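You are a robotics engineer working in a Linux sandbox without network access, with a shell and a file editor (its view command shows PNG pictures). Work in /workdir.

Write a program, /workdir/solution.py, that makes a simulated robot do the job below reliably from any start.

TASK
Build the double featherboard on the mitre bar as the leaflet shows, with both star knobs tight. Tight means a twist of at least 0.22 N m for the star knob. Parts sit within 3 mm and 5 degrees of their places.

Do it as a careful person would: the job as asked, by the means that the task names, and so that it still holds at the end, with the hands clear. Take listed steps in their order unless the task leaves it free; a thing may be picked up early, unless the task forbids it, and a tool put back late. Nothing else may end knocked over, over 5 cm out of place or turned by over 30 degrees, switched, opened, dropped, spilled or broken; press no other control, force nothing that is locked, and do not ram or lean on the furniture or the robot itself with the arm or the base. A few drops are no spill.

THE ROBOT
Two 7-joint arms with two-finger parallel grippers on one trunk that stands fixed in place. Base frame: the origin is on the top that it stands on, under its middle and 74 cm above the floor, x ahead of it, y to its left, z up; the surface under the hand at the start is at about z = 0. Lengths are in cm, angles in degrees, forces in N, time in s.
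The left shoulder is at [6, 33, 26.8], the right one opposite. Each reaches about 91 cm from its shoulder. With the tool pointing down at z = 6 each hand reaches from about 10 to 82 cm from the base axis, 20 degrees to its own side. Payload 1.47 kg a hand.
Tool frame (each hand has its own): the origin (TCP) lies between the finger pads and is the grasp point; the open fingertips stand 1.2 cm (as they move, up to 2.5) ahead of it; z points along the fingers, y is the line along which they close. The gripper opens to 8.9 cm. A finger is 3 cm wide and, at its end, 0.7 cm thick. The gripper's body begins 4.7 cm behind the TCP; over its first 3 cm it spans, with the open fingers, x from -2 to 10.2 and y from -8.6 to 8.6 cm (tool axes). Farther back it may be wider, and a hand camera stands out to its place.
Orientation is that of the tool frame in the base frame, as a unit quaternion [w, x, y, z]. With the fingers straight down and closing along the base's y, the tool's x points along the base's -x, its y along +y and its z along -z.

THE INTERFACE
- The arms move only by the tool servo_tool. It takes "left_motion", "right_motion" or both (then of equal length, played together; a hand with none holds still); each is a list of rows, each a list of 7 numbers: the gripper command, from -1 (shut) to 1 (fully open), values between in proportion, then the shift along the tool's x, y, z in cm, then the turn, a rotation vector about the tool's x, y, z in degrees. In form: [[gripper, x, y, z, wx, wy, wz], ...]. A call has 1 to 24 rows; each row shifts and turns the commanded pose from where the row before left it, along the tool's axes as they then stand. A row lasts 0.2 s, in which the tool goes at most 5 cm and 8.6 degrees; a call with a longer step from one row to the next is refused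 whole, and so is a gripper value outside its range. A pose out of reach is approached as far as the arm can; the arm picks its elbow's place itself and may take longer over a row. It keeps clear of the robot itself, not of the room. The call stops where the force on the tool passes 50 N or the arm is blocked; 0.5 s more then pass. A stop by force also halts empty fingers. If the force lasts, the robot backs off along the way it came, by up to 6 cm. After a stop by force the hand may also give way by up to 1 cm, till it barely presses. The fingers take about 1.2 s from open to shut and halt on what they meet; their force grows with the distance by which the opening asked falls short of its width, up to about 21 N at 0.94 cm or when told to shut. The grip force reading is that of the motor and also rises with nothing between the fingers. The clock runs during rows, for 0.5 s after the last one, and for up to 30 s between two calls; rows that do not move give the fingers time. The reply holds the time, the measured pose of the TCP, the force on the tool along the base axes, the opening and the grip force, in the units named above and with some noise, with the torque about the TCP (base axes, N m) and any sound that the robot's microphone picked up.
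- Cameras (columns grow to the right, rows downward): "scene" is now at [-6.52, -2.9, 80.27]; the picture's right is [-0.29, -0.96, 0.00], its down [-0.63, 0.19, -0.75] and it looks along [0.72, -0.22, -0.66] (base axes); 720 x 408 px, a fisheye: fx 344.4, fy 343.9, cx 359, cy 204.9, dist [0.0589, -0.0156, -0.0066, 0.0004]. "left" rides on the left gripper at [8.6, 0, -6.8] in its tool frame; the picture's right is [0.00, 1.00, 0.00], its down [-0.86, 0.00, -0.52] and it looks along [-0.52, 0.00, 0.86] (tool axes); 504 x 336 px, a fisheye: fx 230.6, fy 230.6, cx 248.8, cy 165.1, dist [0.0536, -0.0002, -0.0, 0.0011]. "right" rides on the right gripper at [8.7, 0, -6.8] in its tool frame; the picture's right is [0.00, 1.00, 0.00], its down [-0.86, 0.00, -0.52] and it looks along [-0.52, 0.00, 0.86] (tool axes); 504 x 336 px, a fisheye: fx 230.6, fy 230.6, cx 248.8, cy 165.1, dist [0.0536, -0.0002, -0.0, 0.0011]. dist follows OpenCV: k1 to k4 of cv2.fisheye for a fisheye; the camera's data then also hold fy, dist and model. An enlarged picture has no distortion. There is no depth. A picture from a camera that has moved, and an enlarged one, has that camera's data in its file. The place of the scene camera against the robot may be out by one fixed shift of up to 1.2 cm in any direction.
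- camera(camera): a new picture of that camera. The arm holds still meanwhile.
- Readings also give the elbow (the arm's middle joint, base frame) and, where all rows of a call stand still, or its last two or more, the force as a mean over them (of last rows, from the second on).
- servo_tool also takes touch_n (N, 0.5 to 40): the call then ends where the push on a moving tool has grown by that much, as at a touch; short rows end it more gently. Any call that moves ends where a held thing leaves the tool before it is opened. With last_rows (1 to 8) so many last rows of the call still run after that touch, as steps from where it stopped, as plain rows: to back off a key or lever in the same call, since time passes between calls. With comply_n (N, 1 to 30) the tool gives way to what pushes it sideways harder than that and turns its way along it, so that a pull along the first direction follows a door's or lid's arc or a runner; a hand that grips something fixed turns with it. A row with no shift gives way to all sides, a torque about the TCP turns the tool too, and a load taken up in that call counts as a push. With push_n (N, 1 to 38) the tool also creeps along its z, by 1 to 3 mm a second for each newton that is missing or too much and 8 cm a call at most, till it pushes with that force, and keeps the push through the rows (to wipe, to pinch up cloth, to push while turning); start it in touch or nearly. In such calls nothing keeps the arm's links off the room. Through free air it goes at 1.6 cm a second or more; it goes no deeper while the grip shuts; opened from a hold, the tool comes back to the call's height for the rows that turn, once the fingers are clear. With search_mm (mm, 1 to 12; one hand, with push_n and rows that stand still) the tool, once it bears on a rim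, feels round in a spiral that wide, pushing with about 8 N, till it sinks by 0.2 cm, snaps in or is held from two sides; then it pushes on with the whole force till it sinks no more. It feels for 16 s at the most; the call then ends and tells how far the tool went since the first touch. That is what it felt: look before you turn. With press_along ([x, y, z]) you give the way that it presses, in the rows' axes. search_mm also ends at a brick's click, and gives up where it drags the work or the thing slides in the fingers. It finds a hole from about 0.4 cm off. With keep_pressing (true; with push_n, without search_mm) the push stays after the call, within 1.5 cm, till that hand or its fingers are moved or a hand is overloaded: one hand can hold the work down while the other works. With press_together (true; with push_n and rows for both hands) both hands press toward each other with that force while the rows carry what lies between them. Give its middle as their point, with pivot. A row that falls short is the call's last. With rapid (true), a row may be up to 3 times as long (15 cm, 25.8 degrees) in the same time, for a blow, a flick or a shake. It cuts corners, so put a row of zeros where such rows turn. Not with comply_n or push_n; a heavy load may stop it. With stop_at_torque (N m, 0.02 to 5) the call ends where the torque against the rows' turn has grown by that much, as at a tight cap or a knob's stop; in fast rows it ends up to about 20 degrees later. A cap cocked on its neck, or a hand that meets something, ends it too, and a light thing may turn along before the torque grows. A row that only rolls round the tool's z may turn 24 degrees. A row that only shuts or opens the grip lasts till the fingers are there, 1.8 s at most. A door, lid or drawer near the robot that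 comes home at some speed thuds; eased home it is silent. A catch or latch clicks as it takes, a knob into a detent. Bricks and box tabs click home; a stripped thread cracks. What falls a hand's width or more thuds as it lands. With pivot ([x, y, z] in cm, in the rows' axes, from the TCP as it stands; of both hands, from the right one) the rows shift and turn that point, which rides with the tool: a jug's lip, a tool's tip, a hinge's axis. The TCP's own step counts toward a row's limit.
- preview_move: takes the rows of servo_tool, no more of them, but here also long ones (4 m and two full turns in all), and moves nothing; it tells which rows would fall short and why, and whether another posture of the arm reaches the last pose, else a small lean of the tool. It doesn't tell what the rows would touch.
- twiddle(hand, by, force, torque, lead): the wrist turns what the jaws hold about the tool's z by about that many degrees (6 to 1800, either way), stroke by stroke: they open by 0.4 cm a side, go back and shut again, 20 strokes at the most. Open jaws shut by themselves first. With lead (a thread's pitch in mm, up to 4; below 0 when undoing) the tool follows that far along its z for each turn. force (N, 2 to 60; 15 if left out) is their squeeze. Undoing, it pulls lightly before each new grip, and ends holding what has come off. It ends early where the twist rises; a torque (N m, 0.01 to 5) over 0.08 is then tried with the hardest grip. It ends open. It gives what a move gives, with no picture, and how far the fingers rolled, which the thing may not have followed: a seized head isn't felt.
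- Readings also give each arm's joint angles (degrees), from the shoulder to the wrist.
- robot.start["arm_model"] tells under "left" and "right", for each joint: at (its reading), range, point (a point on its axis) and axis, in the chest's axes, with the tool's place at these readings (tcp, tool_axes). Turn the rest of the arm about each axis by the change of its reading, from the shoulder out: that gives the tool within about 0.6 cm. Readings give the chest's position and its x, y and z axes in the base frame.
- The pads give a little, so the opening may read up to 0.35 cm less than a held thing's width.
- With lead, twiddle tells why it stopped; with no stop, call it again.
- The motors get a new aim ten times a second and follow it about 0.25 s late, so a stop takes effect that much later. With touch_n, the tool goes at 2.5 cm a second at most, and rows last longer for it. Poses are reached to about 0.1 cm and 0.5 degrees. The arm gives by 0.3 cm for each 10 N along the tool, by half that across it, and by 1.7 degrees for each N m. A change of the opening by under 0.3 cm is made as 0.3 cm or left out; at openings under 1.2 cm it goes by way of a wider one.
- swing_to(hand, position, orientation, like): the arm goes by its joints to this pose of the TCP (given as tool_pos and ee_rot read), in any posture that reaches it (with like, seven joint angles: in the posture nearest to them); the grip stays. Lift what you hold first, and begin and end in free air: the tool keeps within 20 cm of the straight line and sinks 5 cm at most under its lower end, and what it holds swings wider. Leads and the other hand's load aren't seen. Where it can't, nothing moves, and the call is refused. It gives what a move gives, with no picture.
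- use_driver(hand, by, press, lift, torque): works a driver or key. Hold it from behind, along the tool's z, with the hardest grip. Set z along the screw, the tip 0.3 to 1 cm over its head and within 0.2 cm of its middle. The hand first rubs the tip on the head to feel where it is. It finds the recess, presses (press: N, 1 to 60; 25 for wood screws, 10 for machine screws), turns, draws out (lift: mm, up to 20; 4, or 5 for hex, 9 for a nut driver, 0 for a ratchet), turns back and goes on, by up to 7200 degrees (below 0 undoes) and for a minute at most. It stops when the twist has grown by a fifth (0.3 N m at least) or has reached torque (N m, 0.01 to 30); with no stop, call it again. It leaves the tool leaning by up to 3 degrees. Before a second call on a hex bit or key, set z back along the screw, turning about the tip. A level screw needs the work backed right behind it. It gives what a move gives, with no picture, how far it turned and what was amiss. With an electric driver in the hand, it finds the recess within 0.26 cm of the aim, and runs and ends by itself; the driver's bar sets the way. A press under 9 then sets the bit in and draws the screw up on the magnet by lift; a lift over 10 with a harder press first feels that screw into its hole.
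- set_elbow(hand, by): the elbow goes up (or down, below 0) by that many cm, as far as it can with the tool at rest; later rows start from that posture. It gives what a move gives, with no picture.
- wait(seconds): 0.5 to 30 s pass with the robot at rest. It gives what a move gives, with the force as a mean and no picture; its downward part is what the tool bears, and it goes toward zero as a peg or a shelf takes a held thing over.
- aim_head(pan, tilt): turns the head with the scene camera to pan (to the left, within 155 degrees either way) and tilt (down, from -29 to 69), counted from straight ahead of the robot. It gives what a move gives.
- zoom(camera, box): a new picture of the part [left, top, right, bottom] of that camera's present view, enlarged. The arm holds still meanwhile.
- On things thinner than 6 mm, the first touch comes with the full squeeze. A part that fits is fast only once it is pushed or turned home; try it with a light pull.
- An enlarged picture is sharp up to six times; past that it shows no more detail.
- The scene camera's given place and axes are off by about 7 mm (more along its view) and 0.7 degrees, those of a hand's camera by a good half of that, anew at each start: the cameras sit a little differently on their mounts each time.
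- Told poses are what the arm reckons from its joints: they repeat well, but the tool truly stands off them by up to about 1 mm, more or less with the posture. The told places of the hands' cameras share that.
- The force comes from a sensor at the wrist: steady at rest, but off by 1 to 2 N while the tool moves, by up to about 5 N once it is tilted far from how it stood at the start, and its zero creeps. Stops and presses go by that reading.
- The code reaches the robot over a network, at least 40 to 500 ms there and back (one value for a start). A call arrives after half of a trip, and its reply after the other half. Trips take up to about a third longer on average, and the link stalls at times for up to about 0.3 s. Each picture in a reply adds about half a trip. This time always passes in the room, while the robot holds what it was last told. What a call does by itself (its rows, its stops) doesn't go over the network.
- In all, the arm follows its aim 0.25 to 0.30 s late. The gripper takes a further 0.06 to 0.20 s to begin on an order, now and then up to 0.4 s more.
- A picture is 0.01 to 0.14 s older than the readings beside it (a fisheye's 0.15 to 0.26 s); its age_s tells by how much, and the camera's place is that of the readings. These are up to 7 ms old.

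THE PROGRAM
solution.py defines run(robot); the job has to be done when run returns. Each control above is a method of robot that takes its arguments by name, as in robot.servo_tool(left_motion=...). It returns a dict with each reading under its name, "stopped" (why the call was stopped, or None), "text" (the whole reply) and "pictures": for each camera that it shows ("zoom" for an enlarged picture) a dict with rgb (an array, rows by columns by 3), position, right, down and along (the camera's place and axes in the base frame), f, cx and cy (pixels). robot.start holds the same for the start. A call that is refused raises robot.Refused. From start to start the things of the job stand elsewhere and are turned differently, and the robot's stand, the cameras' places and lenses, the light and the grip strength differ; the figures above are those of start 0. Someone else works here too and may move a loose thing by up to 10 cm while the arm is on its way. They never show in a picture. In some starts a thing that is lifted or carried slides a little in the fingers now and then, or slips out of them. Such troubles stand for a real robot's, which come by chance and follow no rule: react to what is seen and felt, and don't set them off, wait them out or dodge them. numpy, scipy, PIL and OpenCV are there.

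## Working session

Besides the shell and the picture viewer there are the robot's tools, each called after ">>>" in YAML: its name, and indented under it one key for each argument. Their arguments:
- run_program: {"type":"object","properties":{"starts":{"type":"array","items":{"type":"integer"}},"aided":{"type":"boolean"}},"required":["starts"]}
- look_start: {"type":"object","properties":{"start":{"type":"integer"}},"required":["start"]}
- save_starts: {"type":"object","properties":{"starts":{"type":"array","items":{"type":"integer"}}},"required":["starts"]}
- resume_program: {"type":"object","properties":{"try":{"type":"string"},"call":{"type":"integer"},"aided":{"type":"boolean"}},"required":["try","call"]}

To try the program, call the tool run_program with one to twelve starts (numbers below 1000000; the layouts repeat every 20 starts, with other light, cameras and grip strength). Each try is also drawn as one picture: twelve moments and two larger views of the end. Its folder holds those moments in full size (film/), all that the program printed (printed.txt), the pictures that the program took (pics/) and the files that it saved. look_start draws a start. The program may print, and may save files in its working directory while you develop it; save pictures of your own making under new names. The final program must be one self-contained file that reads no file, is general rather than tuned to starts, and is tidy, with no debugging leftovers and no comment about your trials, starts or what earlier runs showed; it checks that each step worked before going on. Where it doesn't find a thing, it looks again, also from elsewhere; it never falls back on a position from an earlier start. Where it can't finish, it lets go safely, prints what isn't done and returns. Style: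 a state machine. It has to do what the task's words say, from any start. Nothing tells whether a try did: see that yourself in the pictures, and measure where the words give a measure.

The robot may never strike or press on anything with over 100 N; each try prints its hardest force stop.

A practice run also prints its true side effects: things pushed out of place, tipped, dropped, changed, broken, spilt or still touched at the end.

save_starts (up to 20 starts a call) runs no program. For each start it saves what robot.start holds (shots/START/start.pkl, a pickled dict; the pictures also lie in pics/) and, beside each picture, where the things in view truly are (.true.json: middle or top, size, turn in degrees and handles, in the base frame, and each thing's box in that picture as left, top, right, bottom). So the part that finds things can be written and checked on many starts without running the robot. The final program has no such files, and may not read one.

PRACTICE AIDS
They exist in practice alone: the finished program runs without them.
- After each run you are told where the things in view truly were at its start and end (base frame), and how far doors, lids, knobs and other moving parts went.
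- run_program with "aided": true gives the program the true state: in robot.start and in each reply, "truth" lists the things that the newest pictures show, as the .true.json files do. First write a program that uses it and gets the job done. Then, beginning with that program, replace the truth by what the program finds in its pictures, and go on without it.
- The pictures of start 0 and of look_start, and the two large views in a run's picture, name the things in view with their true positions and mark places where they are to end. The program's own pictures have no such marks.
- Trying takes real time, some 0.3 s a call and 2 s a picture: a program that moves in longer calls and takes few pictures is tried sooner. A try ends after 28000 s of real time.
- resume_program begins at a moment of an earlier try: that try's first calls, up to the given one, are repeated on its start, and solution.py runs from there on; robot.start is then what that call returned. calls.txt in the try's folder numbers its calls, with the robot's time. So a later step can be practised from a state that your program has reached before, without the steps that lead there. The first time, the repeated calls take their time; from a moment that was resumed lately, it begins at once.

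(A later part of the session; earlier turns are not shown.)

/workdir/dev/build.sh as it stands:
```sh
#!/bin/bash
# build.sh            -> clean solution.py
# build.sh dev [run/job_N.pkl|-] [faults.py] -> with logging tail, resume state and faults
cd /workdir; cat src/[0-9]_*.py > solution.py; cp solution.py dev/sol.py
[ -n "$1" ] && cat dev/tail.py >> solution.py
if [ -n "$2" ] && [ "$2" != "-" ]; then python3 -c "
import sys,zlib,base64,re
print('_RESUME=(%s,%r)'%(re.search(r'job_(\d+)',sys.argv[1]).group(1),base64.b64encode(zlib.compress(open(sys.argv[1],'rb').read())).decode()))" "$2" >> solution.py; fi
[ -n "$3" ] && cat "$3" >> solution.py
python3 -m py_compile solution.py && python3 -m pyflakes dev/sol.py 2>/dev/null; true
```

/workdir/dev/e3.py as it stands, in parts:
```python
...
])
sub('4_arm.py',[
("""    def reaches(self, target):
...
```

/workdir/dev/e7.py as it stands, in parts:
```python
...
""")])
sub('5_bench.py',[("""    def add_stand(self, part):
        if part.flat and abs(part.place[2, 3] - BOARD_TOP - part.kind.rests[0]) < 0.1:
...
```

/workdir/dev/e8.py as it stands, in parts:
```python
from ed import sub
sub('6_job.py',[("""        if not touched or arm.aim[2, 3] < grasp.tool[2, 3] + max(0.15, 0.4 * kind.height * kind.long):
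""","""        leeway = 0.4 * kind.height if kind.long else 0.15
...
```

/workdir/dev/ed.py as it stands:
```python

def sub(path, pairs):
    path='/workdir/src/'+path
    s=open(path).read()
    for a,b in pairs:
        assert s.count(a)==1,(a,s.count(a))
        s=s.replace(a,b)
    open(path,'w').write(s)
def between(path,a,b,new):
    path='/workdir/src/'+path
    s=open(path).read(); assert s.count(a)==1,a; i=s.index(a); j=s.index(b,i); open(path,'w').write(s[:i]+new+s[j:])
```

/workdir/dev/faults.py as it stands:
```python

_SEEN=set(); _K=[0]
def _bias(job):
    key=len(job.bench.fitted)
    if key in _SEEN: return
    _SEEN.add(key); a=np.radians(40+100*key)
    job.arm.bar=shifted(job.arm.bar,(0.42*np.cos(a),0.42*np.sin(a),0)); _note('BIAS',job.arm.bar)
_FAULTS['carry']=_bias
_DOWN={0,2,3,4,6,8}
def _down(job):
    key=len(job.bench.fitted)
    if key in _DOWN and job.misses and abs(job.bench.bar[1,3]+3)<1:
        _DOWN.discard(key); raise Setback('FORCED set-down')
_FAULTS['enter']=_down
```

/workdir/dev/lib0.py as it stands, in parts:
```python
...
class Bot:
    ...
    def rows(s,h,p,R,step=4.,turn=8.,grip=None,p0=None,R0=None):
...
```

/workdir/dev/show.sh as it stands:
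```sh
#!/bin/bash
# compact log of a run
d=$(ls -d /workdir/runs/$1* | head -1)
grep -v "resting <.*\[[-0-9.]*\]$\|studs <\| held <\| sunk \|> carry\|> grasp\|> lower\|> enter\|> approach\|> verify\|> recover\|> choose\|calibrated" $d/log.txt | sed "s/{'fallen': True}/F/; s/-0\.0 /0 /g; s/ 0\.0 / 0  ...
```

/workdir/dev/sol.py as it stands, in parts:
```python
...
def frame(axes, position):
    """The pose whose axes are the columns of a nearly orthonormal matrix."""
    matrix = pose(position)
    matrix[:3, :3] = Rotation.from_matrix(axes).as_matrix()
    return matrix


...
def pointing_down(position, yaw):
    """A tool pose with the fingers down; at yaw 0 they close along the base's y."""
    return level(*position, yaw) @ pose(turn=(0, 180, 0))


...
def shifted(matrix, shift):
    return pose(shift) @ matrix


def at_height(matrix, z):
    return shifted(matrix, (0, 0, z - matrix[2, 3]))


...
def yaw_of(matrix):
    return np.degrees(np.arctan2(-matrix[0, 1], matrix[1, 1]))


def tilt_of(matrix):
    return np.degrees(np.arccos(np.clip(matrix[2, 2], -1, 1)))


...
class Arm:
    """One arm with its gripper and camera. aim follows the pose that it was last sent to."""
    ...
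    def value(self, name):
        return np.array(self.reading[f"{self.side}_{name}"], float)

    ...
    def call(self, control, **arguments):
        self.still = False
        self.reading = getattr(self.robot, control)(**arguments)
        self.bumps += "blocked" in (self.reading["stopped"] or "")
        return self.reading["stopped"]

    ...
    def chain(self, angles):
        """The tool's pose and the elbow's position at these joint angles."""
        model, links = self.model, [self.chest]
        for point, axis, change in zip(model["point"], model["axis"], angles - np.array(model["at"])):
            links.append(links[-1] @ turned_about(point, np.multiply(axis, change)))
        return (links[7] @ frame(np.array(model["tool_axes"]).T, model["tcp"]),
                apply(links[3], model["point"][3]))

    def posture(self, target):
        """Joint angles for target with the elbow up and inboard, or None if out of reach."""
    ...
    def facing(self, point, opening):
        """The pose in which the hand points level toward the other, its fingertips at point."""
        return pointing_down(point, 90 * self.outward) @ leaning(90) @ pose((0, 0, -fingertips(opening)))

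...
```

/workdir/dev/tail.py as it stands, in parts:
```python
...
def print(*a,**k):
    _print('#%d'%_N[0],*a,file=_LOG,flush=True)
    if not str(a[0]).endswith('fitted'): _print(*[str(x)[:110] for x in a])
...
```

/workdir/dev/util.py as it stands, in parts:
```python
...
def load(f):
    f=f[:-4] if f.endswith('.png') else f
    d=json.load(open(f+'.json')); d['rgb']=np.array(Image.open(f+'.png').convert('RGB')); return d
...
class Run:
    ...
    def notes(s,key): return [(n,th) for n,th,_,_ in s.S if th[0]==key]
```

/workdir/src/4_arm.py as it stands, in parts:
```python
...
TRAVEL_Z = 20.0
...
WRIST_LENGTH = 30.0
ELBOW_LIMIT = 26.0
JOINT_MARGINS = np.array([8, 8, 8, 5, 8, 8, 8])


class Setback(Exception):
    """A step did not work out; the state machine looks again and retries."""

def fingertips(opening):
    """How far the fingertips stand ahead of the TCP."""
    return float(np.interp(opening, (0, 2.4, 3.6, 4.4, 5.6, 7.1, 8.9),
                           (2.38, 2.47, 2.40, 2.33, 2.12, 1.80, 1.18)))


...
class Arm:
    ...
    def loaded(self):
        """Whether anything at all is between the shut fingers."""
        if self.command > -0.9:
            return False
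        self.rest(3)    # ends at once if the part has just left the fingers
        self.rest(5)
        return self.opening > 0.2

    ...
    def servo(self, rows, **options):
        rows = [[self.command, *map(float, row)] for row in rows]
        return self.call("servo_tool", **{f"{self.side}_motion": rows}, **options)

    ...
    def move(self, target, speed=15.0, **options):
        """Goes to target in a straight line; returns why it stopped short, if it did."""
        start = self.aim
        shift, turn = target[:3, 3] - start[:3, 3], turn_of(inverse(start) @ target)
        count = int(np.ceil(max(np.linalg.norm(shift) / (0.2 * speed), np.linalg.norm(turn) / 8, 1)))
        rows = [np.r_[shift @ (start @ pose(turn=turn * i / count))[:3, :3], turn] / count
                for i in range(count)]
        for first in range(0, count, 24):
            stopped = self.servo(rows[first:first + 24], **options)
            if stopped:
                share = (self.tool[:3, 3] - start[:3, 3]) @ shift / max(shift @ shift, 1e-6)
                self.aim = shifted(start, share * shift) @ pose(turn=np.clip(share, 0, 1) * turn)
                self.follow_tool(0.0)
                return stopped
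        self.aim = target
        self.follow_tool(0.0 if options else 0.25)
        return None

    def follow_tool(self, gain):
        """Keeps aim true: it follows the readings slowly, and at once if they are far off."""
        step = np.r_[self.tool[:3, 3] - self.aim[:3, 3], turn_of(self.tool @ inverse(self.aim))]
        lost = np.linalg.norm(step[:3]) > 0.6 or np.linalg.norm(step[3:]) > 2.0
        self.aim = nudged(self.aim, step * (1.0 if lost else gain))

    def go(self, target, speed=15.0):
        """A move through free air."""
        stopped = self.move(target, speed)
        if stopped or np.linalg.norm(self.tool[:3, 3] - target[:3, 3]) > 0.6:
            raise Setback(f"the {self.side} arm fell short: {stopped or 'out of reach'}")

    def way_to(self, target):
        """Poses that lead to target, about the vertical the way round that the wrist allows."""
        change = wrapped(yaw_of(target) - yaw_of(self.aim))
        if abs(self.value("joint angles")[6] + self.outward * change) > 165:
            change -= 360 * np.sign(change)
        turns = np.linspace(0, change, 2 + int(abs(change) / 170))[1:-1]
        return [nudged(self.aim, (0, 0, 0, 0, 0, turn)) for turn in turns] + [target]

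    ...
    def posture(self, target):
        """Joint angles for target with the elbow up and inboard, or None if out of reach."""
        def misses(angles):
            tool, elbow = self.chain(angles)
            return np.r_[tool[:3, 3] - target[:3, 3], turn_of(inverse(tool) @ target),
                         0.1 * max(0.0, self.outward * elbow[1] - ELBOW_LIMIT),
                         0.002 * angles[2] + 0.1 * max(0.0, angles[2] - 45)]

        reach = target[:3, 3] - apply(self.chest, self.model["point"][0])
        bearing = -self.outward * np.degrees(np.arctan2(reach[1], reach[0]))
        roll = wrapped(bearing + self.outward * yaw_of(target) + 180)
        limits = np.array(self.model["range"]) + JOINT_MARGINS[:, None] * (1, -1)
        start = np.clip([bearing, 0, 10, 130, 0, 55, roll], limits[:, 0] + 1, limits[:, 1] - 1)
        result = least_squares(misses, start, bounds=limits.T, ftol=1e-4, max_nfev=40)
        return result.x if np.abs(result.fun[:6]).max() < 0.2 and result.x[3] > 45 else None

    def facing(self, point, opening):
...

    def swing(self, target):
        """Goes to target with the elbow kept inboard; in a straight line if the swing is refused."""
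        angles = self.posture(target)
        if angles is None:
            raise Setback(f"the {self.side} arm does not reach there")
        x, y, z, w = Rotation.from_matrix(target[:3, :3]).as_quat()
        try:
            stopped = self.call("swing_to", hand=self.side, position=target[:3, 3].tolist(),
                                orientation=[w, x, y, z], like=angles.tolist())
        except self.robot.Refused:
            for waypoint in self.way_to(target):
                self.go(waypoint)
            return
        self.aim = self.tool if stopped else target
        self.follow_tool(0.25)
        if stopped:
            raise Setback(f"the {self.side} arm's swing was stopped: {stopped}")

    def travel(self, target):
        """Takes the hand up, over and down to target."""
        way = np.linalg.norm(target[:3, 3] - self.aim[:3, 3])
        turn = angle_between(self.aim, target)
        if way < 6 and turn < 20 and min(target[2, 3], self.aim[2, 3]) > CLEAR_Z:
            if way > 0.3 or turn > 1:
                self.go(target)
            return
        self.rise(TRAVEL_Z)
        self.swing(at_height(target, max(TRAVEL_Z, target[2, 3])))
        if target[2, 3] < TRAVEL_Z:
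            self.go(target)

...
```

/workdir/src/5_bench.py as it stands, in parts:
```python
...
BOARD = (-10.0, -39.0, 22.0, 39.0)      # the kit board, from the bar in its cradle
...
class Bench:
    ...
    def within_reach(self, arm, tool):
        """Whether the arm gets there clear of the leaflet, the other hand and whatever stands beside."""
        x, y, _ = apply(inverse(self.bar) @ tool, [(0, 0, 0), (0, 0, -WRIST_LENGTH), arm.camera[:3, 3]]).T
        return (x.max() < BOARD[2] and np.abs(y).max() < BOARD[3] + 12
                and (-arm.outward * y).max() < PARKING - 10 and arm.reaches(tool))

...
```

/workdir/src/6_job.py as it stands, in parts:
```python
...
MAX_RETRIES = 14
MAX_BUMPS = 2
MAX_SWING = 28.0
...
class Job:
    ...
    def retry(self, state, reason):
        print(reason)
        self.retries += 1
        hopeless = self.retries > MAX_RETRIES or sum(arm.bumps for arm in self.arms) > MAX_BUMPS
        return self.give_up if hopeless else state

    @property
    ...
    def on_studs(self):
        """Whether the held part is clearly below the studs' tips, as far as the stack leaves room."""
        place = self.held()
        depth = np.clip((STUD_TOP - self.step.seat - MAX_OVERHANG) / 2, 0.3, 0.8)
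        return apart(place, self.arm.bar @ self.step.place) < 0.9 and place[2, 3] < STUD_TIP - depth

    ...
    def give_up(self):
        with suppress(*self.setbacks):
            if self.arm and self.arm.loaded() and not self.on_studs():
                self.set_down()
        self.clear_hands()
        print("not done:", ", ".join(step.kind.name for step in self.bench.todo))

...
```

View /workdir/runs/051_start7514/film.png

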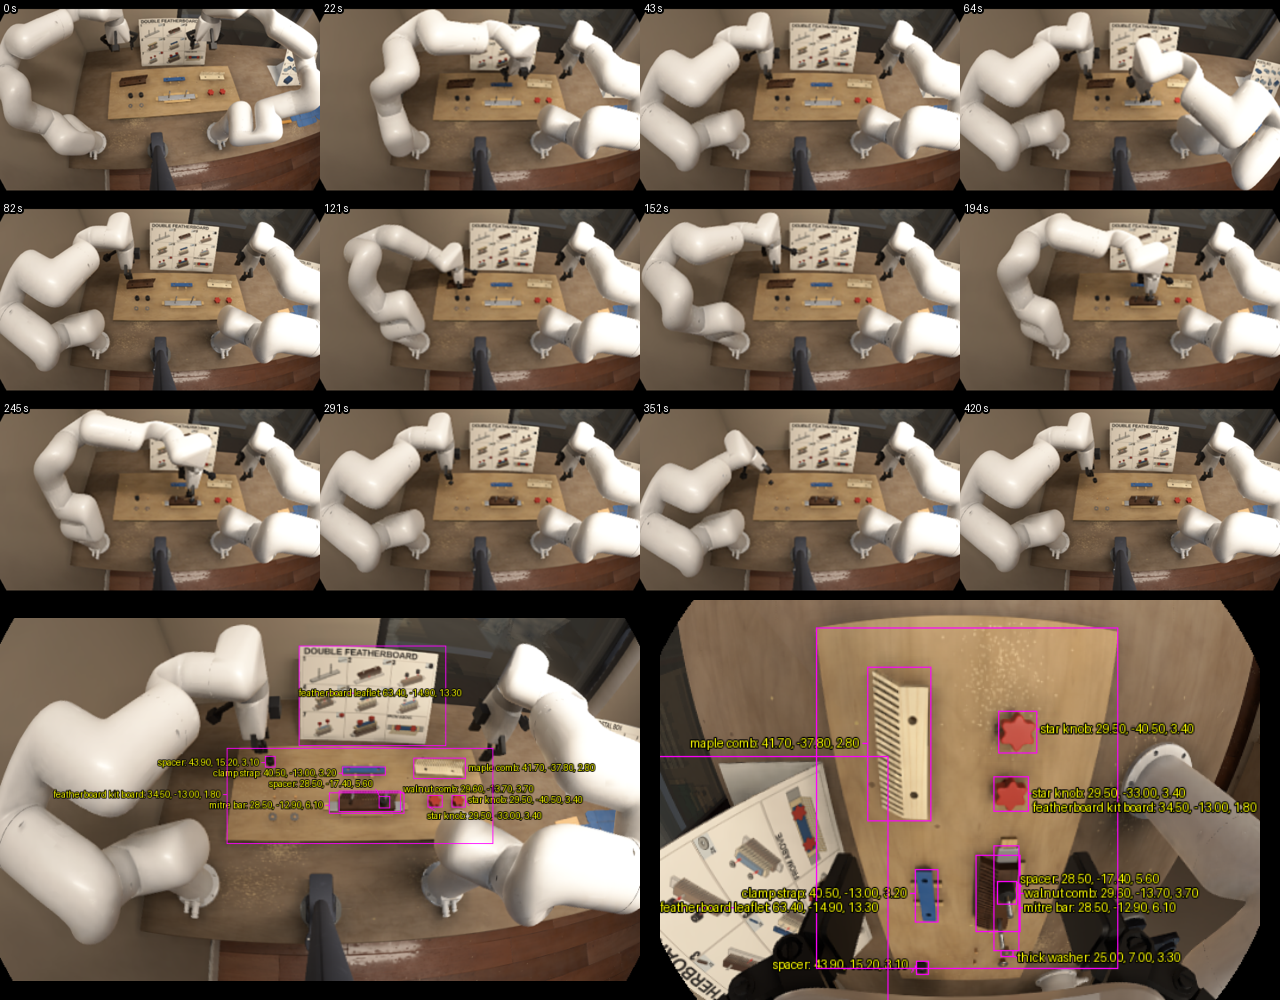

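```bash
cd /workdir; dev/build.sh; cd dev; cat > t_wall.py <<'E'
from util import *
import pickle,types
st=pickle.load(open(glob.glob('/workdir/shots/*/start.pkl')[0],'rb'))
rob=types.SimpleNamespace(start=st)
A={s:Arm(rob,s) for s in('left','right')}
a=A['left']
print(a.model['range']); print(np.array(a.model['point'])); print(a.model['at'])
r=Run('051_start7514')
t=r.notes('rest_for')[0][1][1]
print(t)
for z in (t[2,3],8,12,16,20):
    q=a.posture(at_height(t,z)); print(z,q,a.chain(q)[1] if q is not None else None)
E
python3 t_wall.py; grep -h "max left elbow" /workdir/runs/04[28]*/printed.txt /workdir/runs/051*/printed.txt | tr '\n' ' '; grep -n "refus\|Refus" /workdir/runs/051_start7514/*.txt | head
```

```text
[[-175.0, 175.0], [-116.0, 118.0], [-175.0, 175.0], [-3.0, 181.0], [-175.0, 175.0], [-95.0, 178.0], [-175.0, 175.0]]
[[ 6.   33.    0.  ]
 [ 6.   33.    0.  ]
 [-1.49 28.82 28.02]
 [ 3.11 30.83 29.55]
 [35.17 45.17 29.39]
 [35.17 45.17 29.39]
 [42.08 48.31 19.69]]
[-29.16, -17.02, 5.3, 119.97, 1.59, 77.01, 155.58]
[[ 0.407 -0.5    0.765 43.15 ]
 [-0.235 -0.866 -0.441 16.637]
 [ 0.883  0.    -0.469  4.702]
 [ 0.     0.     0.     1.   ]]
4.7023911624568715 [  5.687  45.492   9.853 162.644 -11.802 -87.    -14.021] [30.324 29.685 43.664]
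8 [ 19.993  35.847  -3.672 166.598 -12.524 -84.296  -2.985] [26.241 26.005 47.495]
12 [ 30.577  22.953 -15.494 170.935 -15.372 -76.19    2.629] [20.571 26.033 51.821]
16 [ 68.104  12.415 -55.952 173.735 -21.869 -66.151  10.47 ] [13.464 26.121 54.797]
20 [-36.803 -12.275  45.    174.874 -30.24  -53.318  16.396] [ 6.148 28.477 56.233]
max left elbow y 32.91 max left elbow y 33.21 max left elbow y 32.81 max left elbow y 33.29 max left elbow y 33.2 max left elbow y 32.8 max left elbow y 33.21 max left elbow y 32.8 max left elbow y 32.51 max left elbow y 33.1 max left elbow y 31.71 max left elbow y 32.61 max left elbow y 33.2 max left elbow y 33.19 max left elbow y 32.8 max left elbow y 32.5 max left elbow y 33.19 max left elbow y 33.12 max left elbow y 32.19 max left elbow y 32.61 max left elbow y 34.0 max left elbow y 32.2 max left elbow y 32.6 max left elbow y 36.51 max left elbow y 33.1 max left elbow y 33.09 max left elbow y 33.2 max left elbow y 32.9 max left elbow y 42.69 max left elbow y 33.11 max left elbow y 32.61 max left elbow y 38.12 
```

```bash
cd /workdir; for d in runs/0[2-5]*; do [ -f $d/trace.txt ] && awk -v d=$d '/ left /{for(i=1;i<=NF;i++) if($i=="e"){e=$(i+1); if(e>34.2&&$1>8){print d,$1,$2,$5,$6,$7,"e",e,"j4",$(i+3),"prev",p}; p=e}}' $d/trace.txt | head -4; done | cut -c1-150
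```

```text
runs/021_start0 501 servo_tool [22.9, 17.97, 7.33] e 34.41 j4 159.7 prev 26.9
runs/021_start0 502 servo_tool [22.99, 18.01, 4.81] e 36.19 j4 158.6 prev 34.41
runs/021_start0 503 servo_tool [22.98, 18.01, 4.8] e 36.19 j4 158.6 prev 36.19
runs/021_start0 504 servo_tool [24.05, 19.93, 5.96] e 36.19 j4 156.6 prev 36.19
runs/026_start0 124 servo_tool [33.59, 8.74, 13.92] e 38.01 j4 139.4 prev 30.61
runs/026_start0 125 servo_tool [33.62, 8.75, 13.9] e 38.01 j4 139.4 prev 38.01
runs/026_start0 126 servo_tool [33.61, 8.76, 13.9] e 38.01 j4 139.4 prev 38.01
runs/026_start0 127 servo_tool [33.64, 8.76, 17.9] e 40.5 j4 135.8 prev 38.01
runs/034_start5203 75 servo_tool [44.73, 22.88, 4.2] e 34.7 j4 143.0 prev 32.58
runs/034_start5203 76 servo_tool [44.75, 22.93, 4.22] e 34.7 j4 143.1 prev 34.7
runs/043_start7401 425 swing_to [22.48, 5.96, 23.01] e 36.48 j4 144.3 prev 33.28
runs/043_start7401 426 servo_tool [22.5, 5.95, 23.02] e 36.5 j4 144.3 prev 36.48
runs/043_start7401 460 swing_to [35.5, 22.97, 22.99] e 39.0 j4 145.6 prev 25.81
runs/043_start7401 461 servo_tool [35.51, 22.98, 23.0] e 39.0 j4 145.6 prev 39.0
runs/043_start7416 133 servo_tool [38.37, 8.57, 7.19] e 35.89 j4 148.7 prev 27.21
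runs/043_start7416 134 servo_tool [38.37, 8.55, 4.64] e 37.29 j4 147.1 prev 35.89
runs/043_start7416 135 servo_tool [38.36, 8.54, 4.64] e 37.29 j4 147.1 prev 37.29
runs/043_start7416 136 servo_tool [38.34, 10.76, 5.72] e 37.11 j4 148.8 prev 37.29
runs/051_start7501 556 swing_to [27.86, 5.69, 23.02] e 35.49 j4 139.3 prev 25.91
runs/051_start7501 557 servo_tool [27.86, 5.7, 23.02] e 35.49 j4 139.3 prev 35.49
runs/051_start7501 565 swing_to [22.47, 5.98, 22.97] e 36.5 j4 144.4 prev 33.2
runs/051_start7501 566 servo_tool [22.49, 5.96, 22.99] e 36.51 j4 144.3 prev 36.5
runs/051_start7506 474 swing_to [27.71, 5.79, 23.04] e 42.69 j4 139.2 prev 25.89
runs/051_start7506 475 servo_tool [27.7, 5.8, 23.05] e 42.69 j4 139.2 prev 42.69
runs/051_start7506 492 swing_to [27.69, 5.82, 23.01] e 35.7 j4 139.7 prev 25.9
runs/051_start7506 493 servo_tool [27.69, 5.83, 23.0] e 35.7 j4 139.7 prev 35.7
runs/051_start7514 217 servo_tool [42.98, 15.97, 19.86] e 37.0 j4 173.3 prev 31.41
runs/051_start7514 218 servo_tool [42.96, 15.97, 19.84] e 37.11 j4 173.4 prev 37.0
runs/051_start7514 219 servo_tool [42.96, 15.97, 19.84] e 37.11 j4 173.4 prev 37.11
runs/051_start7514 220 servo_tool [42.93, 15.97, 21.91] e 37.59 j4 172.4 prev 37.11
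```

```bash
cd /workdir; for d in runs/042_start7414 runs/042_start7403 runs/042_start7408; do awk -v d=$d '/ left /{for(i=1;i<=NF;i++) if($i=="e"){e=$(i+1); if(e>30.5&&$1>3){print d,$1,$2,$5,$6,$7,"e",e,"j4",$(i+3),"j7",$(i+5),"prev",p}; p=e}}' $d/trace.txt | head -12; done | cut -c1-150; echo; for d in runs/04[28]*; do awk -v d=$d '/ right /{for(i=1;i<=NF;i++) if($i=="e"){e=$(i+1); if(e<m&&$1>30){m=e;l=$1" "$2" "$5$6$7}}}END{print d,m,l}' $d/trace.txt; done
```

```text
runs/042_start7414 58 servo_tool [41.71, 12.03, 7.65] e 31.1 j4 139.6 j7 -49.8 prev 29.63
runs/042_start7414 59 servo_tool [41.7, 12.04, 7.66] e 31.1 j4 139.7 j7 -49.9 prev 31.1
runs/042_start7414 61 servo_tool [41.71, 12.04, 7.66] e 31.1 j4 139.6 j7 -49.9 prev 31.1
runs/042_start7414 62 servo_tool [41.73, 11.98, 4.23] e 31.71 j4 140.0 j7 -43.3 prev 31.1
runs/042_start7414 63 servo_tool [41.76, 11.98, 4.26] e 31.7 j4 140.2 j7 -43.5 prev 31.71
runs/042_start7414 65 servo_tool [41.69, 11.99, 5.72] e 31.49 j4 140.3 j7 -46.3 prev 31.7
runs/042_start7414 66 servo_tool [41.69, 12.0, 8.57] e 30.92 j4 139.6 j7 -51.7 prev 31.49
runs/042_start7403 8 swing_to [24.27, 1.22, 19.99] e 31.3 j4 139.3 j7 -5.9 prev 27.38
runs/042_start7403 9 servo_tool [24.29, 1.21, 20.0] e 31.3 j4 139.2 j7 -5.9 prev 31.3
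runs/042_start7403 20 swing_to [25.22, 0.16, 19.97] e 31.0 j4 137.0 j7 -44.0 prev 27.89
runs/042_start7403 21 servo_tool [25.26, 0.21, 19.97] e 31.0 j4 137.1 j7 -44.1 prev 31.0
runs/042_start7403 62 servo_tool [41.6, 31.98, 4.2] e 33.29 j4 152.5 j7 -83.2 prev 30.49
runs/042_start7403 63 servo_tool [41.59, 31.97, 4.2] e 33.21 j4 152.5 j7 -83.2 prev 33.29
runs/042_start7403 65 servo_tool [41.56, 31.94, 5.73] e 31.92 j4 152.3 j7 -87.1 prev 33.21
runs/042_start7403 219 servo_tool [28.34, 6.94, 19.99] e 30.99 j4 143.0 j7 -58.0 prev 30.39
runs/042_start7403 236 servo_tool [25.72, 21.43, 14.02] e 30.61 j4 163.0 j7 -57.1 prev 30.01
runs/042_start7403 266 servo_tool [26.86, 22.0, 8.61] e 30.91 j4 171.0 j7 -122.8 prev 27.49
runs/042_start7403 267 servo_tool [26.86, 21.98, 14.04] e 30.63 j4 166.3 j7 -120.4 prev 30.91
runs/042_start7408 58 servo_tool [41.7, 17.0, 7.8] e 30.99 j4 144.4 j7 -61.2 prev 28.62
runs/042_start7408 59 servo_tool [41.71, 16.99, 7.81] e 30.98 j4 144.4 j7 -61.2 prev 30.99
runs/042_start7408 61 servo_tool [41.72, 17.1, 7.81] e 30.98 j4 144.5 j7 -61.5 prev 30.98
runs/042_start7408 62 servo_tool [41.69, 16.99, 4.27] e 32.51 j4 145.1 j7 -52.9 prev 30.98
runs/042_start7408 63 servo_tool [41.7, 17.0, 4.31] e 32.49 j4 145.1 j7 -52.9 prev 32.51
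runs/042_start7408 65 servo_tool [41.73, 17.06, 5.85] e 31.88 j4 145.0 j7 -56.9 prev 32.49
runs/042_start7408 66 servo_tool [41.69, 17.06, 8.61] e 30.62 j4 144.2 j7 -63.1 prev 31.88
runs/042_start7408 264 servo_tool [24.96, 18.01, 8.28] e 30.51 j4 170.7 j7 -77.1 prev 30.0

runs/042_start7400 -32.99 164 servo_tool [41.71,-22.04,4.33]
runs/042_start7401 -34.4 213 servo_tool [28.47,-2.99,20.02]
runs/042_start7402 -35.0 224 servo_tool [28.35,-2.94,20.0]
runs/042_start7403 -32.61 164 servo_tool [41.7,-17.04,4.18]
runs/042_start7404 -35.2 213 servo_tool [28.5,-2.93,19.97]
runs/042_start7405 -33.11 164 servo_tool [41.64,-21.98,4.27]
runs/042_start7406 -34.61 213 servo_tool [28.54,-2.84,20.01]
runs/042_start7407 -34.41 225 servo_tool [28.47,-2.94,20.02]
runs/042_start7408 -33.91 369 servo_tool [28.49,-12.4,20.02]
runs/042_start7409 -40.02 232 servo_tool [29.53,-3.22,16.06]
runs/042_start7414 -35.29 367 servo_tool [28.4,-17.55,19.99]
runs/042_start7416 -34.49 365 servo_tool [28.51,-12.6,20.06]
runs/048_start7401 -35.1 253 servo_tool [28.49,-2.94,20.08]
runs/048_start7403 -32.6 164 servo_tool [41.67,-17.06,4.16]
runs/048_start7405 -30.61 39 swing_to [25.52,-4.07,19.91]
runs/048_start7408 -33.4 164 servo_tool [41.72,-32.08,4.24]
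runs/048_start7410 -36.59 200 servo_tool [35.21,-8.04,20.03]
runs/048_start7411 -33.29 201 servo_tool [37.01,-7.52,19.99]
runs/048_start7414 -62.6 167 servo_tool [39.96,-12.08,29.9]
runs/048_start7416 -33.28 164 servo_tool [41.7,-32.05,4.3]
runs/048_start7423 -32.61 164 servo_tool [41.71,-17.06,4.19]
runs/048_start7434 -37.4 321 servo_tool [28.89,-12.1,20.1]
```

```bash
cd /workdir; grep -v truth runs/048_start7414/trace.txt | awk '$1>=152 && $1<=182' | sed 's/F \[[^]]*\] T \[[^]]*\]//' | cut -c1-170; grep -l turn_over runs/*/log.txt; for f in $(grep -l "> turn_over" runs/*/log.txt); do d=$(dirname $f); n=$(grep "> turn_over" $f | head -1 | sed 's/#\([0-9]*\).*/\1/'); echo $d $n $(grep -v truth $d/trace.txt | awk -v n=$n '$1>n+2 && $1<=n+22{for(i=1;i<=NF;i++) if($i=="e"){printf "%s%s:%d ", substr($3,1,1),substr($2,1,2),$(i+1)}}'); done
```

```text
152 servo_tool right 291.3 [34.79, -14.81, 15.01]  w 7.2 e -27.49 j4 143.9 j7 122.2 g 0.1  
153 servo_tool right 294.8 [34.84, -14.75, 8.14]  w 7.2 e -28.38 j4 148.4 j7 131.9 g 0.0  
154 servo_tool right 297.6 [34.82, -15.38, 4.8]  w 7.2 e -30.08 j4 150.0 j7 141.2 g 0.1 stopped in row 9 (right hand): the force on the tool changed by as much as was ask
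155 servo_tool right 299.9 [34.93, -15.18, 5.03]  w 5.73 e -30.0 j4 149.9 j7 140.1 g 21.4  
156 servo_tool right 303.9 [34.75, -15.32, 17.68]  w 5.63 e -27.6 j4 142.2 j7 119.6 g 20.3  
157 servo_tool right 305.0 [34.74, -15.34, 17.76]  w 5.63 e -27.6 j4 142.1 j7 119.6 g 20.3  
158 zoom {'camera': 'right', 'box': [161, 42, 330, 331]}
159 servo_tool right 306.3 [34.73, -15.33, 19.95]  w 5.63 e -27.61 j4 139.8 j7 118.5 g 20.1  
160 servo_tool right 309.6 [34.81, -15.3, 19.9]  w 5.63 e -34.1 j4 152.5 j7 30.6 g 20.4  
161 servo_tool right 313.4 [40.08, -2.11, 29.88]  w 5.63 e -59.4 j4 153.9 j7 -85.5 g 20.3  
162 servo_tool left 314.6 [35.51, 14.04, 23.96]  w 7.65 e 26.29 j4 137.0 j7 102.7 g 0.0  
163 swing_to left 320.5 [40.05, 8.72, 26.02]  w 7.65 e 32.19 j4 148.0 j7 -145.9 g 0.0  
164 servo_tool left 324.6 [39.98, 0.68, 26.04]  w 7.65 e 31.49 j4 146.0 j7 -146.2 g 0.2  
165 servo_tool left 326.6 [39.99, 0.71, 26.02]  w 5.7 e 31.49 j4 146.0 j7 -146.2 g 24.3  
166 servo_tool right 327.9 [40.05, -2.11, 29.95]  w 7.55 e -59.41 j4 154.0 j7 -85.3 g 0.1  
167 servo_tool right 330.6 [39.96, -12.08, 29.9]  w 7.55 e -62.6 j4 155.1 j7 -85.2 g 0.0  
168 swing_to right 334.5 [35.5, -40.01, 23.94]  w 7.55 e -26.11 j4 145.5 j7 69.2 g 0.1  
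169 servo_tool left 336.1 [39.99, 0.73, 27.99]  w 5.7 e 30.39 j4 146.1 j7 -142.5 g 25.1  
170 swing_to left 340.1 [42.52, 5.52, 20.05]  w 5.7 e 26.72 j4 117.5 j7 -52.0 g 24.0  
171 servo_tool left 341.9 [42.47, 5.6, 6.7]  w 5.7 e 18.2 j4 125.7 j7 -63.7 g 24.2  
172 servo_tool left 345.5 [42.49, 5.49, 4.32]  w 5.63 e 16.9 j4 125.9 j7 -65.3 g 23.4 stopped in row 15 (left hand): the force on the tool changed by as much as was asked
173 servo_tool left 346.6 [42.49, 5.49, 4.31]  w 6.85 e 16.9 j4 125.9 j7 -65.4 g 0.0  
174 servo_tool left 347.5 [42.49, 5.49, 4.32]  w 6.85 e 16.9 j4 125.9 j7 -65.4 g 0.1  
175 servo_tool left 350.2 [42.54, 5.59, 16.03]  w 6.85 e 24.5 j4 121.2 j7 -54.8 g 0.1  
176 servo_tool left 351.5 [42.54, 5.6, 16.01]  w 8.83 e 24.5 j4 121.2 j7 -54.8 g 0.1  
177 servo_tool left 352.6 [42.42, 5.56, 20.0]  w 8.83 e 27.09 j4 117.8 j7 -51.2 g 0.2  
178 swing_to left 354.7 [28.51, -12.99, 20.04]  w 8.83 e 24.01 j4 110.1 j7 -26.2 g 0.0  
179 servo_tool left 355.9 [28.54, -13.05, 15.96]  w 8.83 e 22.82 j4 113.4 j7 -26.2 g 0.0  
180 servo_tool left 357.0 [28.53, -13.0, 15.99]  w 8.83 e 22.89 j4 113.6 j7 -26.2 g 0.0  
181 zoom {'camera': 'left', 'box': [220, 86, 287, 249]}
182 servo_tool left 359.0 [28.5, -13.02, 19.98]  w 8.83 e 24.11 j4 110.2 j7 -26.1 g 0.1  
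runs/045_start7400/log.txt
runs/046_start7408/log.txt
runs/048_start7410/log.txt
runs/048_start7411/log.txt
runs/048_start7414/log.txt
runs/048_start7416/log.txt
runs/048_start7423/log.txt
runs/048_start7434/log.txt
runs/050_start7405/log.txt
runs/051_start7500/log.txt
runs/051_start7501/log.txt
runs/051_start7502/log.txt
runs/051_start7503/log.txt
runs/045_start7400 71 rse:-27 rsw:-29 lse:25 lsw:26 lse:26 lse:26 rse:-29 rse:-30 rsw:-25 lse:25 lsw:26 lse:29 lse:30 lse:30 lse:30 lse:27 lse:27 lse:27 lsw:29
runs/046_start7408 203 rse:-25 rsw:-29 lse:26 lsw:27 lse:26 lse:26 rse:-29 rse:-30 rsw:-26 lse:25 lsw:26 lse:21 lse:21 lse:21 lse:21 lse:25 lse:25 lse:26 lsw:27
runs/048_start7410 216 rse:-26 rsw:-29 lse:25 lsw:32 lse:31 lse:31 rse:-29 rse:-30 rsw:-25 lse:30 lsw:27 lse:30 lse:32 lse:32 lse:32 lse:27 lse:27 lse:27 lsw:29
runs/048_start7411 217 rse:-26 rsw:-29 lse:25 lsw:32 lse:31 lse:31 rse:-29 rse:-30 rsw:-25 lse:30 lsw:26 lse:30 lse:32 lse:32 lse:32 lse:27 lse:27 lse:27 lsw:29
runs/048_start7414 155 rse:-27 rse:-34 rse:-59 lse:26 lsw:32 lse:31 lse:31 rse:-59 rse:-62 rsw:-26 lse:30 lsw:26 lse:18 lse:16 lse:16 lse:16 lse:24 lse:24 lse:27
runs/048_start7416 217 rse:-27 rse:-27 rse:-27 rse:-27 rse:-27 rse:-26 rsw:-28 rse:-28 rse:-28 rse:-28 rsw:-26 rse:-26 rse:-26 rse:-26 rse:-28 rse:-28
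runs/048_start7423 235 rse:-28 rsw:-29 lse:26 lsw:26 lse:26 lse:26 rse:-29 rse:-30 rsw:-25 lse:25 lsw:28 lse:32 lse:33 lse:33 lse:33 lse:29 lse:29 lse:28 lsw:29
runs/048_start7434 217 rse:-26 rsw:-29 lse:26 lsw:32 lse:31 lse:31 rse:-29 rse:-30 rsw:-26 lse:29 lsw:29 lse:30 lse:30 lse:30 lse:30 lse:29 lse:29 lse:29 lsw:24
runs/050_start7405 102 rse:-29 rsw:-29 lse:25 lsw:26 lse:25 lse:25 rse:-29 rse:-30 rsw:-25 lse:25 lsw:28 lse:31 lse:32 lse:31 lse:31 lse:28 lse:28 lse:28 lsw:29
runs/051_start7500 114 rse:-29 rsw:-29 lse:25 lsw:26 lse:26 lse:26 rse:-29 rse:-30 rsw:-25 lse:25 lsw:27 lse:31 lse:32 lse:32 lse:32 lse:28 lse:28 lse:27 lsw:29
runs/051_start7501 217 rse:-26 rsw:-29 lse:25 lsw:32 lse:31 lse:31 rse:-29 rse:-30 rsw:-25 lse:30 lsw:29 lse:32 lse:33 lse:33 lse:33 lse:29 lse:29 lse:29 lsw:29
runs/051_start7502 103 rse:-29 rsw:-29 lse:25 lsw:26 lse:26 lse:26 rse:-29 rse:-30 rsw:-25 lse:25 lsw:27 lse:31 lse:31 lse:31 lse:31 lse:28 lse:28 lse:27 lsw:29
runs/051_start7503 126 rse:-28 rsw:-29 lse:26 lsw:27 lse:26 lse:26 rse:-29 rse:-30 rsw:-25 lse:25 lsw:26 lse:30 lse:32 lse:32 lse:32 lse:27 lse:27 lse:27 lsw:29
```

```bash
cd /workdir; cat > dev/x_ref.py <<'E'

def run(robot):
    side='left' if robot.start['left_finger_force']>10 else 'right'
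    import copy
    st=robot.start
    a=object.__new__(Arm); a.robot=robot; a.side=side; a.outward=1.0 if side=='left' else -1.0; a.reading=st
    a.model=_MODEL[side]; a.chest=frame(np.array(st['chest axes']).T,st['chest position']); a.aim=a.tool; a.command=-1.0; a.bumps=0; a.bar=None
    t=frame(np.array([[0.407,-0.5,0.765],[-0.235,-0.866,-0.441],[0.883,0,-0.469]]),(43.15,16.64,20)) if side=='left' else a.facing((40,0,30),5.6)
    def sw(t,like=None):
        q=a.posture(t) if like is None else like
        x,y,z,w=Rotation.from_matrix(t[:3,:3]).as_quat()
        print('from',a.value('joint angles'),'to',np.round(q))
        try:
            a.call('swing_to',hand=side,position=t[:3,3].tolist(),orientation=[w,x,y,z],like=q.tolist()); print('ok',a.value('joint angles'),a.value('elbow'),a.reading['stopped']); a.aim=t; return True
        except robot.Refused as e: print('refused',e); return False
    if side=='left':
        t=shifted(t,(0,-8,0))
    if not sw(t):
        mid=pointing_down(t[:3,3],yaw_of(t))
        sw(mid); sw(t)
E
python3 - <<'E'
import pickle,glob
st=pickle.load(open(glob.glob('/workdir/shots/*/start.pkl')[0],'rb'))
import numpy as np,json
m=json.loads(json.dumps(st['arm_model'],default=lambda o:o.tolist()))
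open('/workdir/solution.py','w').write(open('/workdir/dev/sol.py').read()+'\n_MODEL=%r\n'%m+open('/workdir/dev/x_ref.py').read())
E
python3 -m py_compile solution.py
```

```text
(no output)
```

>>> resume_program:
  try: "runs/048_start7414"
  call: 159
  aided: true

```text
start 7414: the program ran to its end; ended at 314 s after 3 calls; force stops 0; side effects: fb lower is still touched; picture: runs/052_start7414/film.png
truly, at the start (base frame, cm): walnut comb middle [41.7, 11.3, 2.8], turned -86.0 degrees; maple comb middle [41.7, -37.8, 2.8], turned -93.0 degrees; clamp strap middle [40.5, -13.0, 3.2], turned -90.0 degrees; spacer middle [31.5, 7.0, 3.1], turned -90.0 degrees; thick washer middle [25.0, 7.0, 3.3], turned -90.0 degrees; spacer middle [31.5, 13.0, 3.1], turned -90.0 degrees; thick washer middle [25.0, 13.0, 3.3], turned -90.0 degrees; star knob middle [29.5, -33.0, 3.4], turned -90.0 degrees; star knob middle [29.5, -40.5, 3.4], turned -90.0 degrees; mitre bar middle [28.5, -13.0, 6.1], turned -90.0 degrees; featherboard kit board middle [34.5, -13.0, 1.8], turned -90.0 degrees; featherboard leaflet middle [63.4, -14.9, 13.3], turned -92.0 degrees
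truly, at the end (base frame, cm): walnut comb middle [40.0, -0.4, 28.4], turned 89.0 degrees; maple comb middle [41.7, -37.8, 2.8], turned -93.0 degrees; clamp strap middle [40.6, -12.9, 3.2], turned -90.0 degrees; spacer middle [31.5, 7.0, 3.1], turned -90.0 degrees; thick washer middle [25.0, 7.0, 3.3], turned -90.0 degrees; spacer middle [31.5, 13.0, 3.1], turned -90.0 degrees; thick washer middle [25.0, 13.0, 3.3], turned -90.0 degrees; star knob middle [29.5, -33.0, 3.4], turned -90.0 degrees; star knob middle [29.5, -40.5, 3.4], turned -90.0 degrees; mitre bar middle [28.5, -13.0, 6.1], turned -90.0 degrees; featherboard kit board middle [34.5, -13.0, 1.8], turned -90.0 degrees; featherboard leaflet middle [63.4, -14.9, 13.3], turned -92.0 degrees
from [-11.2 -26.5  43.4 139.8  10.4  66.  118.5] to [ -35.  -11.   45.  147.  102.   89. -138.]
refused it found no way there; nothing moved
from [-11.2 -26.5  43.4 139.8  10.4  66.  118.5] to [ -5.  -6.  45. 109.   4.  75. -51.]
ok [ -2.8  -5.3  43.1 109.3   4.   74.7 -50.7] [  7.31 -29.51  56.3 ] None
from [ -2.8  -5.3  43.1 109.3   4.   74.7 -50.7] to [ -35.  -11.   45.  147.  102.   89. -138.]
ok [ -30.7  -10.1   41.1  146.6  101.8   88.4 -138.6] [  6.7  -29.4   56.31] None
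```

>>> resume_program:
  try: "runs/051_start7514"
  call: 215
  aided: true

```text
start 7514: the program ran to its end; ended at 374 s after 1 calls; force stops 0; side effects: fb spacer1 is still touched; picture: runs/053_start7514/film.png
truly, at the start (base frame, cm): walnut comb middle [41.7, 11.3, 2.8], turned -86.0 degrees; maple comb middle [41.7, -37.8, 2.8], turned -93.0 degrees; clamp strap middle [40.5, -13.0, 3.2], turned -90.0 degrees; spacer middle [31.5, 7.0, 3.1], turned -90.0 degrees; thick washer middle [25.0, 7.0, 3.3], turned -90.0 degrees; spacer middle [31.5, 13.0, 3.1], turned -90.0 degrees; thick washer middle [25.0, 13.0, 3.3], turned -90.0 degrees; star knob middle [29.5, -33.0, 3.4], turned -90.0 degrees; star knob middle [29.5, -40.5, 3.4], turned -90.0 degrees; mitre bar middle [28.5, -13.0, 6.1], turned -90.0 degrees; featherboard kit board middle [34.5, -13.0, 1.8], turned -90.0 degrees; featherboard leaflet middle [63.4, -14.9, 13.3], turned -92.0 degrees
truly, at the end (base frame, cm): walnut comb middle [29.6, -13.7, 3.7], turned -90.0 degrees; maple comb middle [41.7, -37.8, 2.8], turned -93.0 degrees; clamp strap middle [40.5, -13.0, 3.2], turned -90.0 degrees; spacer middle [28.5, -17.4, 5.6], turned -90.0 degrees; thick washer middle [25.0, 7.0, 3.3], turned -90.0 degrees; spacer middle [44.4, 7.9, 18.7], turned -8.0 degrees; thick washer middle [25.0, 13.0, 3.3], turned -90.0 degrees; star knob middle [29.5, -33.0, 3.4], turned -90.0 degrees; star knob middle [29.5, -40.5, 3.4], turned -90.0 degrees; featherboard kit board middle [34.5, -13.0, 1.8], turned -90.0 degrees; mitre bar middle [28.5, -12.9, 6.1], turned -90.0 degrees; featherboard leaflet middle [63.4, -14.9, 13.3], turned -92.0 degrees
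from [-16.  -33.5  35.6 152.5  39.1  42.5 134.4] to [ -8.  -5.  45. 170.   6. -48.   2.]
ok [ -7.8  -4.7  44.6 169.7   5.7 -48.1   2.2] [ 7.81 29.53 56.29] None
```

```bash
cd /workdir/dev; python3 - <<'E'
from ed import *
sub('4_arm.py',[
("""ELBOW_LIMIT = 26.0
JOINT_MARGINS = np.array([8, 8, 8, 5, 8, 8, 8])
""","""ELBOW_LIMIT = 26.0
SIDE_ROOM = 47.5    # farther from the bar's middle, an elbow may meet whatever stands beside the board
JOINT_MARGINS = np.array([8, 8, 8, 5, 8, 8, 8])
"""),
("""def fingertips(opening):""","""def leans(tool):
    \"\"\"Whether a tool leans so far that the elbow wanders in straight moves.\"\"\"
    return tilt_of(tool) < 150


def fingertips(opening):"""),
("""        for first in range(0, count, 24):
            stopped = self.servo(rows[first:first + 24], **options)
""","""        wary = (leans(start) or leans(target)) and self.bar is not None and not options
        stage = int(np.clip(15 / speed, 1, 3)) if wary else 24
        for first in range(0, count, stage):
            stopped = self.servo(rows[first:first + stage], **options) or (wary and self.mind_elbow())
"""),
("""    def follow_tool(self, gain):""","""    def elbow_room(self):
        return SIDE_ROOM - self.outward * (self.value("elbow")[1] - self.bar[1, 3])

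    def mind_elbow(self):
        \"\"\"Raises an elbow that has wandered outward, which draws it in; tells if it stays out.\"\"\"
        if self.elbow_room() < 3:
            self.call("set_elbow", hand=self.side, by=15)
        return "the elbow stands too far out" if self.elbow_room() < 0 else None

    def follow_tool(self, gain):"""),
("""        return result.x if np.abs(result.fun[:6]).max() < 0.2 and result.x[3] > 45 else None
""","""        easy = result.fun[6] < 0.8 and 45 < result.x[3] < (160 if leans(target) else 180)
        return result.x if easy and np.abs(result.fun[:6]).max() < 0.2 else None
"""),
])
between('4_arm.py',"    def swing(self, target):","    def travel(self, target):",'''    def swing(self, target):
        """Goes to target by the joints, with the elbow kept inboard; tells whether there was a way."""
        angles = self.posture(target)
        if angles is None:
            return False
        x, y, z, w = Rotation.from_matrix(target[:3, :3]).as_quat()
        try:
            stopped = self.call("swing_to", hand=self.side, position=target[:3, 3].tolist(),
                                orientation=[w, x, y, z], like=angles.tolist())
        except self.robot.Refused:
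            return False
        self.aim = self.tool if stopped else target
        self.follow_tool(0.25)
        if stopped:
            raise Setback(f"the {self.side} arm's swing was stopped: {stopped}")
        return True

    def detour(self, target):
        """Goes to target by way of upright poses; in a straight line where there is no swing."""
        if self.posture(target) is None:
            raise Setback(f"the {self.side} arm does not reach there")
        upright = [pointing_down(end[:3, 3], yaw_of(end)) for end in (self.aim, target) if leans(end)]
        for stop in upright + [target]:
            for waypoint in () if self.swing(stop) else self.way_to(stop):
                self.go(waypoint, 10.0)

''')
sub('4_arm.py',[("""        self.swing(at_height(target, max(TRAVEL_Z, target[2, 3])))
""","""        over = at_height(target, max(TRAVEL_Z, target[2, 3]))
        if not self.swing(over):
            self.detour(over)
""")])
sub('5_bench.py',[("np.abs(y).max() < BOARD[3] + 12","np.abs(y).max() < SIDE_ROOM")])
sub('6_job.py',[("""        hopeless = self.retries > MAX_RETRIES or sum(arm.bumps for arm in self.arms) > MAX_BUMPS
        return self.give_up if hopeless else state
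""","""        return self.give_up if self.retries > MAX_RETRIES or self.bumps > MAX_BUMPS else state

    @property
    def bumps(self):
        return sum(arm.bumps for arm in self.arms)
"""),
("if self.arm and self.arm.loaded() and not self.on_studs():","if self.arm and self.arm.loaded() and not self.on_studs() and not self.bumps:"),
("MAX_BUMPS = 2","MAX_BUMPS = 1")])
E
grep -n "swing(" ../src/*.py; grep -l blocked ../runs/0[2-5]*/trace.txt; cd ..; dev/show.sh 051_start7508 220 | tail -30; grep -n "truth" runs/051_start7508/trace.txt | tail -1 | cut -c1-900
```

```text
../src/4_arm.py:200:    def swing(self, target):
../src/4_arm.py:223:            for waypoint in () if self.swing(stop) else self.way_to(stop):
../src/4_arm.py:236:        if not self.swing(over):
../runs/051_start7514/trace.txt
  #373 loose F [clamp <33.88 -7.91 1.92|27.1 -2.6 175.6> m0.89 t0.92]
  #376 loose  [clamp <34.15 -7.92 2.02|0 0 177.8> m0.95 t0.94]
  #376 loose F [clamp <34.15 -7.92 2.00|0 0 177.8> m0.95 t0.94]
#376 > push_out 
#376 the right hand cannot get at the clamp strap
#376 > survey 
  #381 loose  [star k<29.54 -35.46 1.98|0 0 -0.4> m0.83 t1.25 star k<29.47 -28.00 1.99|0 0 0.3> m0.78 t1.15]
  #381 loose  [thick <25.00 11.98 3.20|0 0 0.0> m0.90 t1.14 thick <25.00 18.00 3.20|0 0 0.0> m0.88 t0.99]
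  #381 loose F []
  #381 loose F []
#381 > search 
  #384 loose F [clamp <34.15 -7.93 2.00|0 0 177.7> m0.92 t0.83]
  #387 loose  [clamp <34.13 -7.93 2.00|0 0 177.7> m0.95 t0.94]
  #387 loose F [clamp <34.13 -7.93 2.00|0 0 177.7> m0.95 t0.94]
#387 > push_out 
#387 the right hand cannot get at the clamp strap
#387 > survey 
  #392 loose  [star k<29.54 -35.47 1.98|0 0 -0.4> m0.83 t1.23 star k<29.48 -28.00 1.99|0 0 0.4> m0.79 t1.14]
  #392 loose  [thick <25.00 11.98 3.20|0 0 0.0> m0.90 t1.14 thick <25.00 17.98 3.20|0 0 0.0> m0.88 t1.02]
  #392 loose F []
  #392 loose F []
#392 > search 
  #395 loose F [clamp <34.14 -7.90 2.00|0 0 177.8> m0.91 t0.75]
  #398 loose  [clamp <34.15 -7.92 2.01|0 0 177.7> m0.94 t0.93]
  #398 loose F [clamp <34.14 -7.82 2.37|0.4 -4.7 177.8> m0.94 t0.93]
#398 > push_out 
#398 the right hand cannot get at the clamp strap
#398 > give_up 
#399 not done: clamp strap, thick washer, thick washer, star knob, star knob
#399 max left elbow y 32.61
509:   truth [('walnut comb', [29.7, -8.8, 3.7], -90.0, 0), ('maple comb', [29.6, -8.8, 7.5], -90.0, 0), ('clamp strap', [34.2, -7.9, 2.4], -92.0, 180), ('spacer', [28.5, -12.4, 5.6], -90.0, 0), ('thick washer', [25.0, 12.0, 3.3], -90.0, 0), ('spacer', [28.4, -3.4, 5.6], -90.0, 0), ('thick washer', [25.0, 18.0, 3.3], -90.0, 0), ('star knob', [29.5, -28.0, 3.4], -90.0, 0), ('star knob', [29.5, -35.5, 3.4], -90.0, 0), ('mitre bar', [28.5, -8.0, 6.1], -90.0, 0)]
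```

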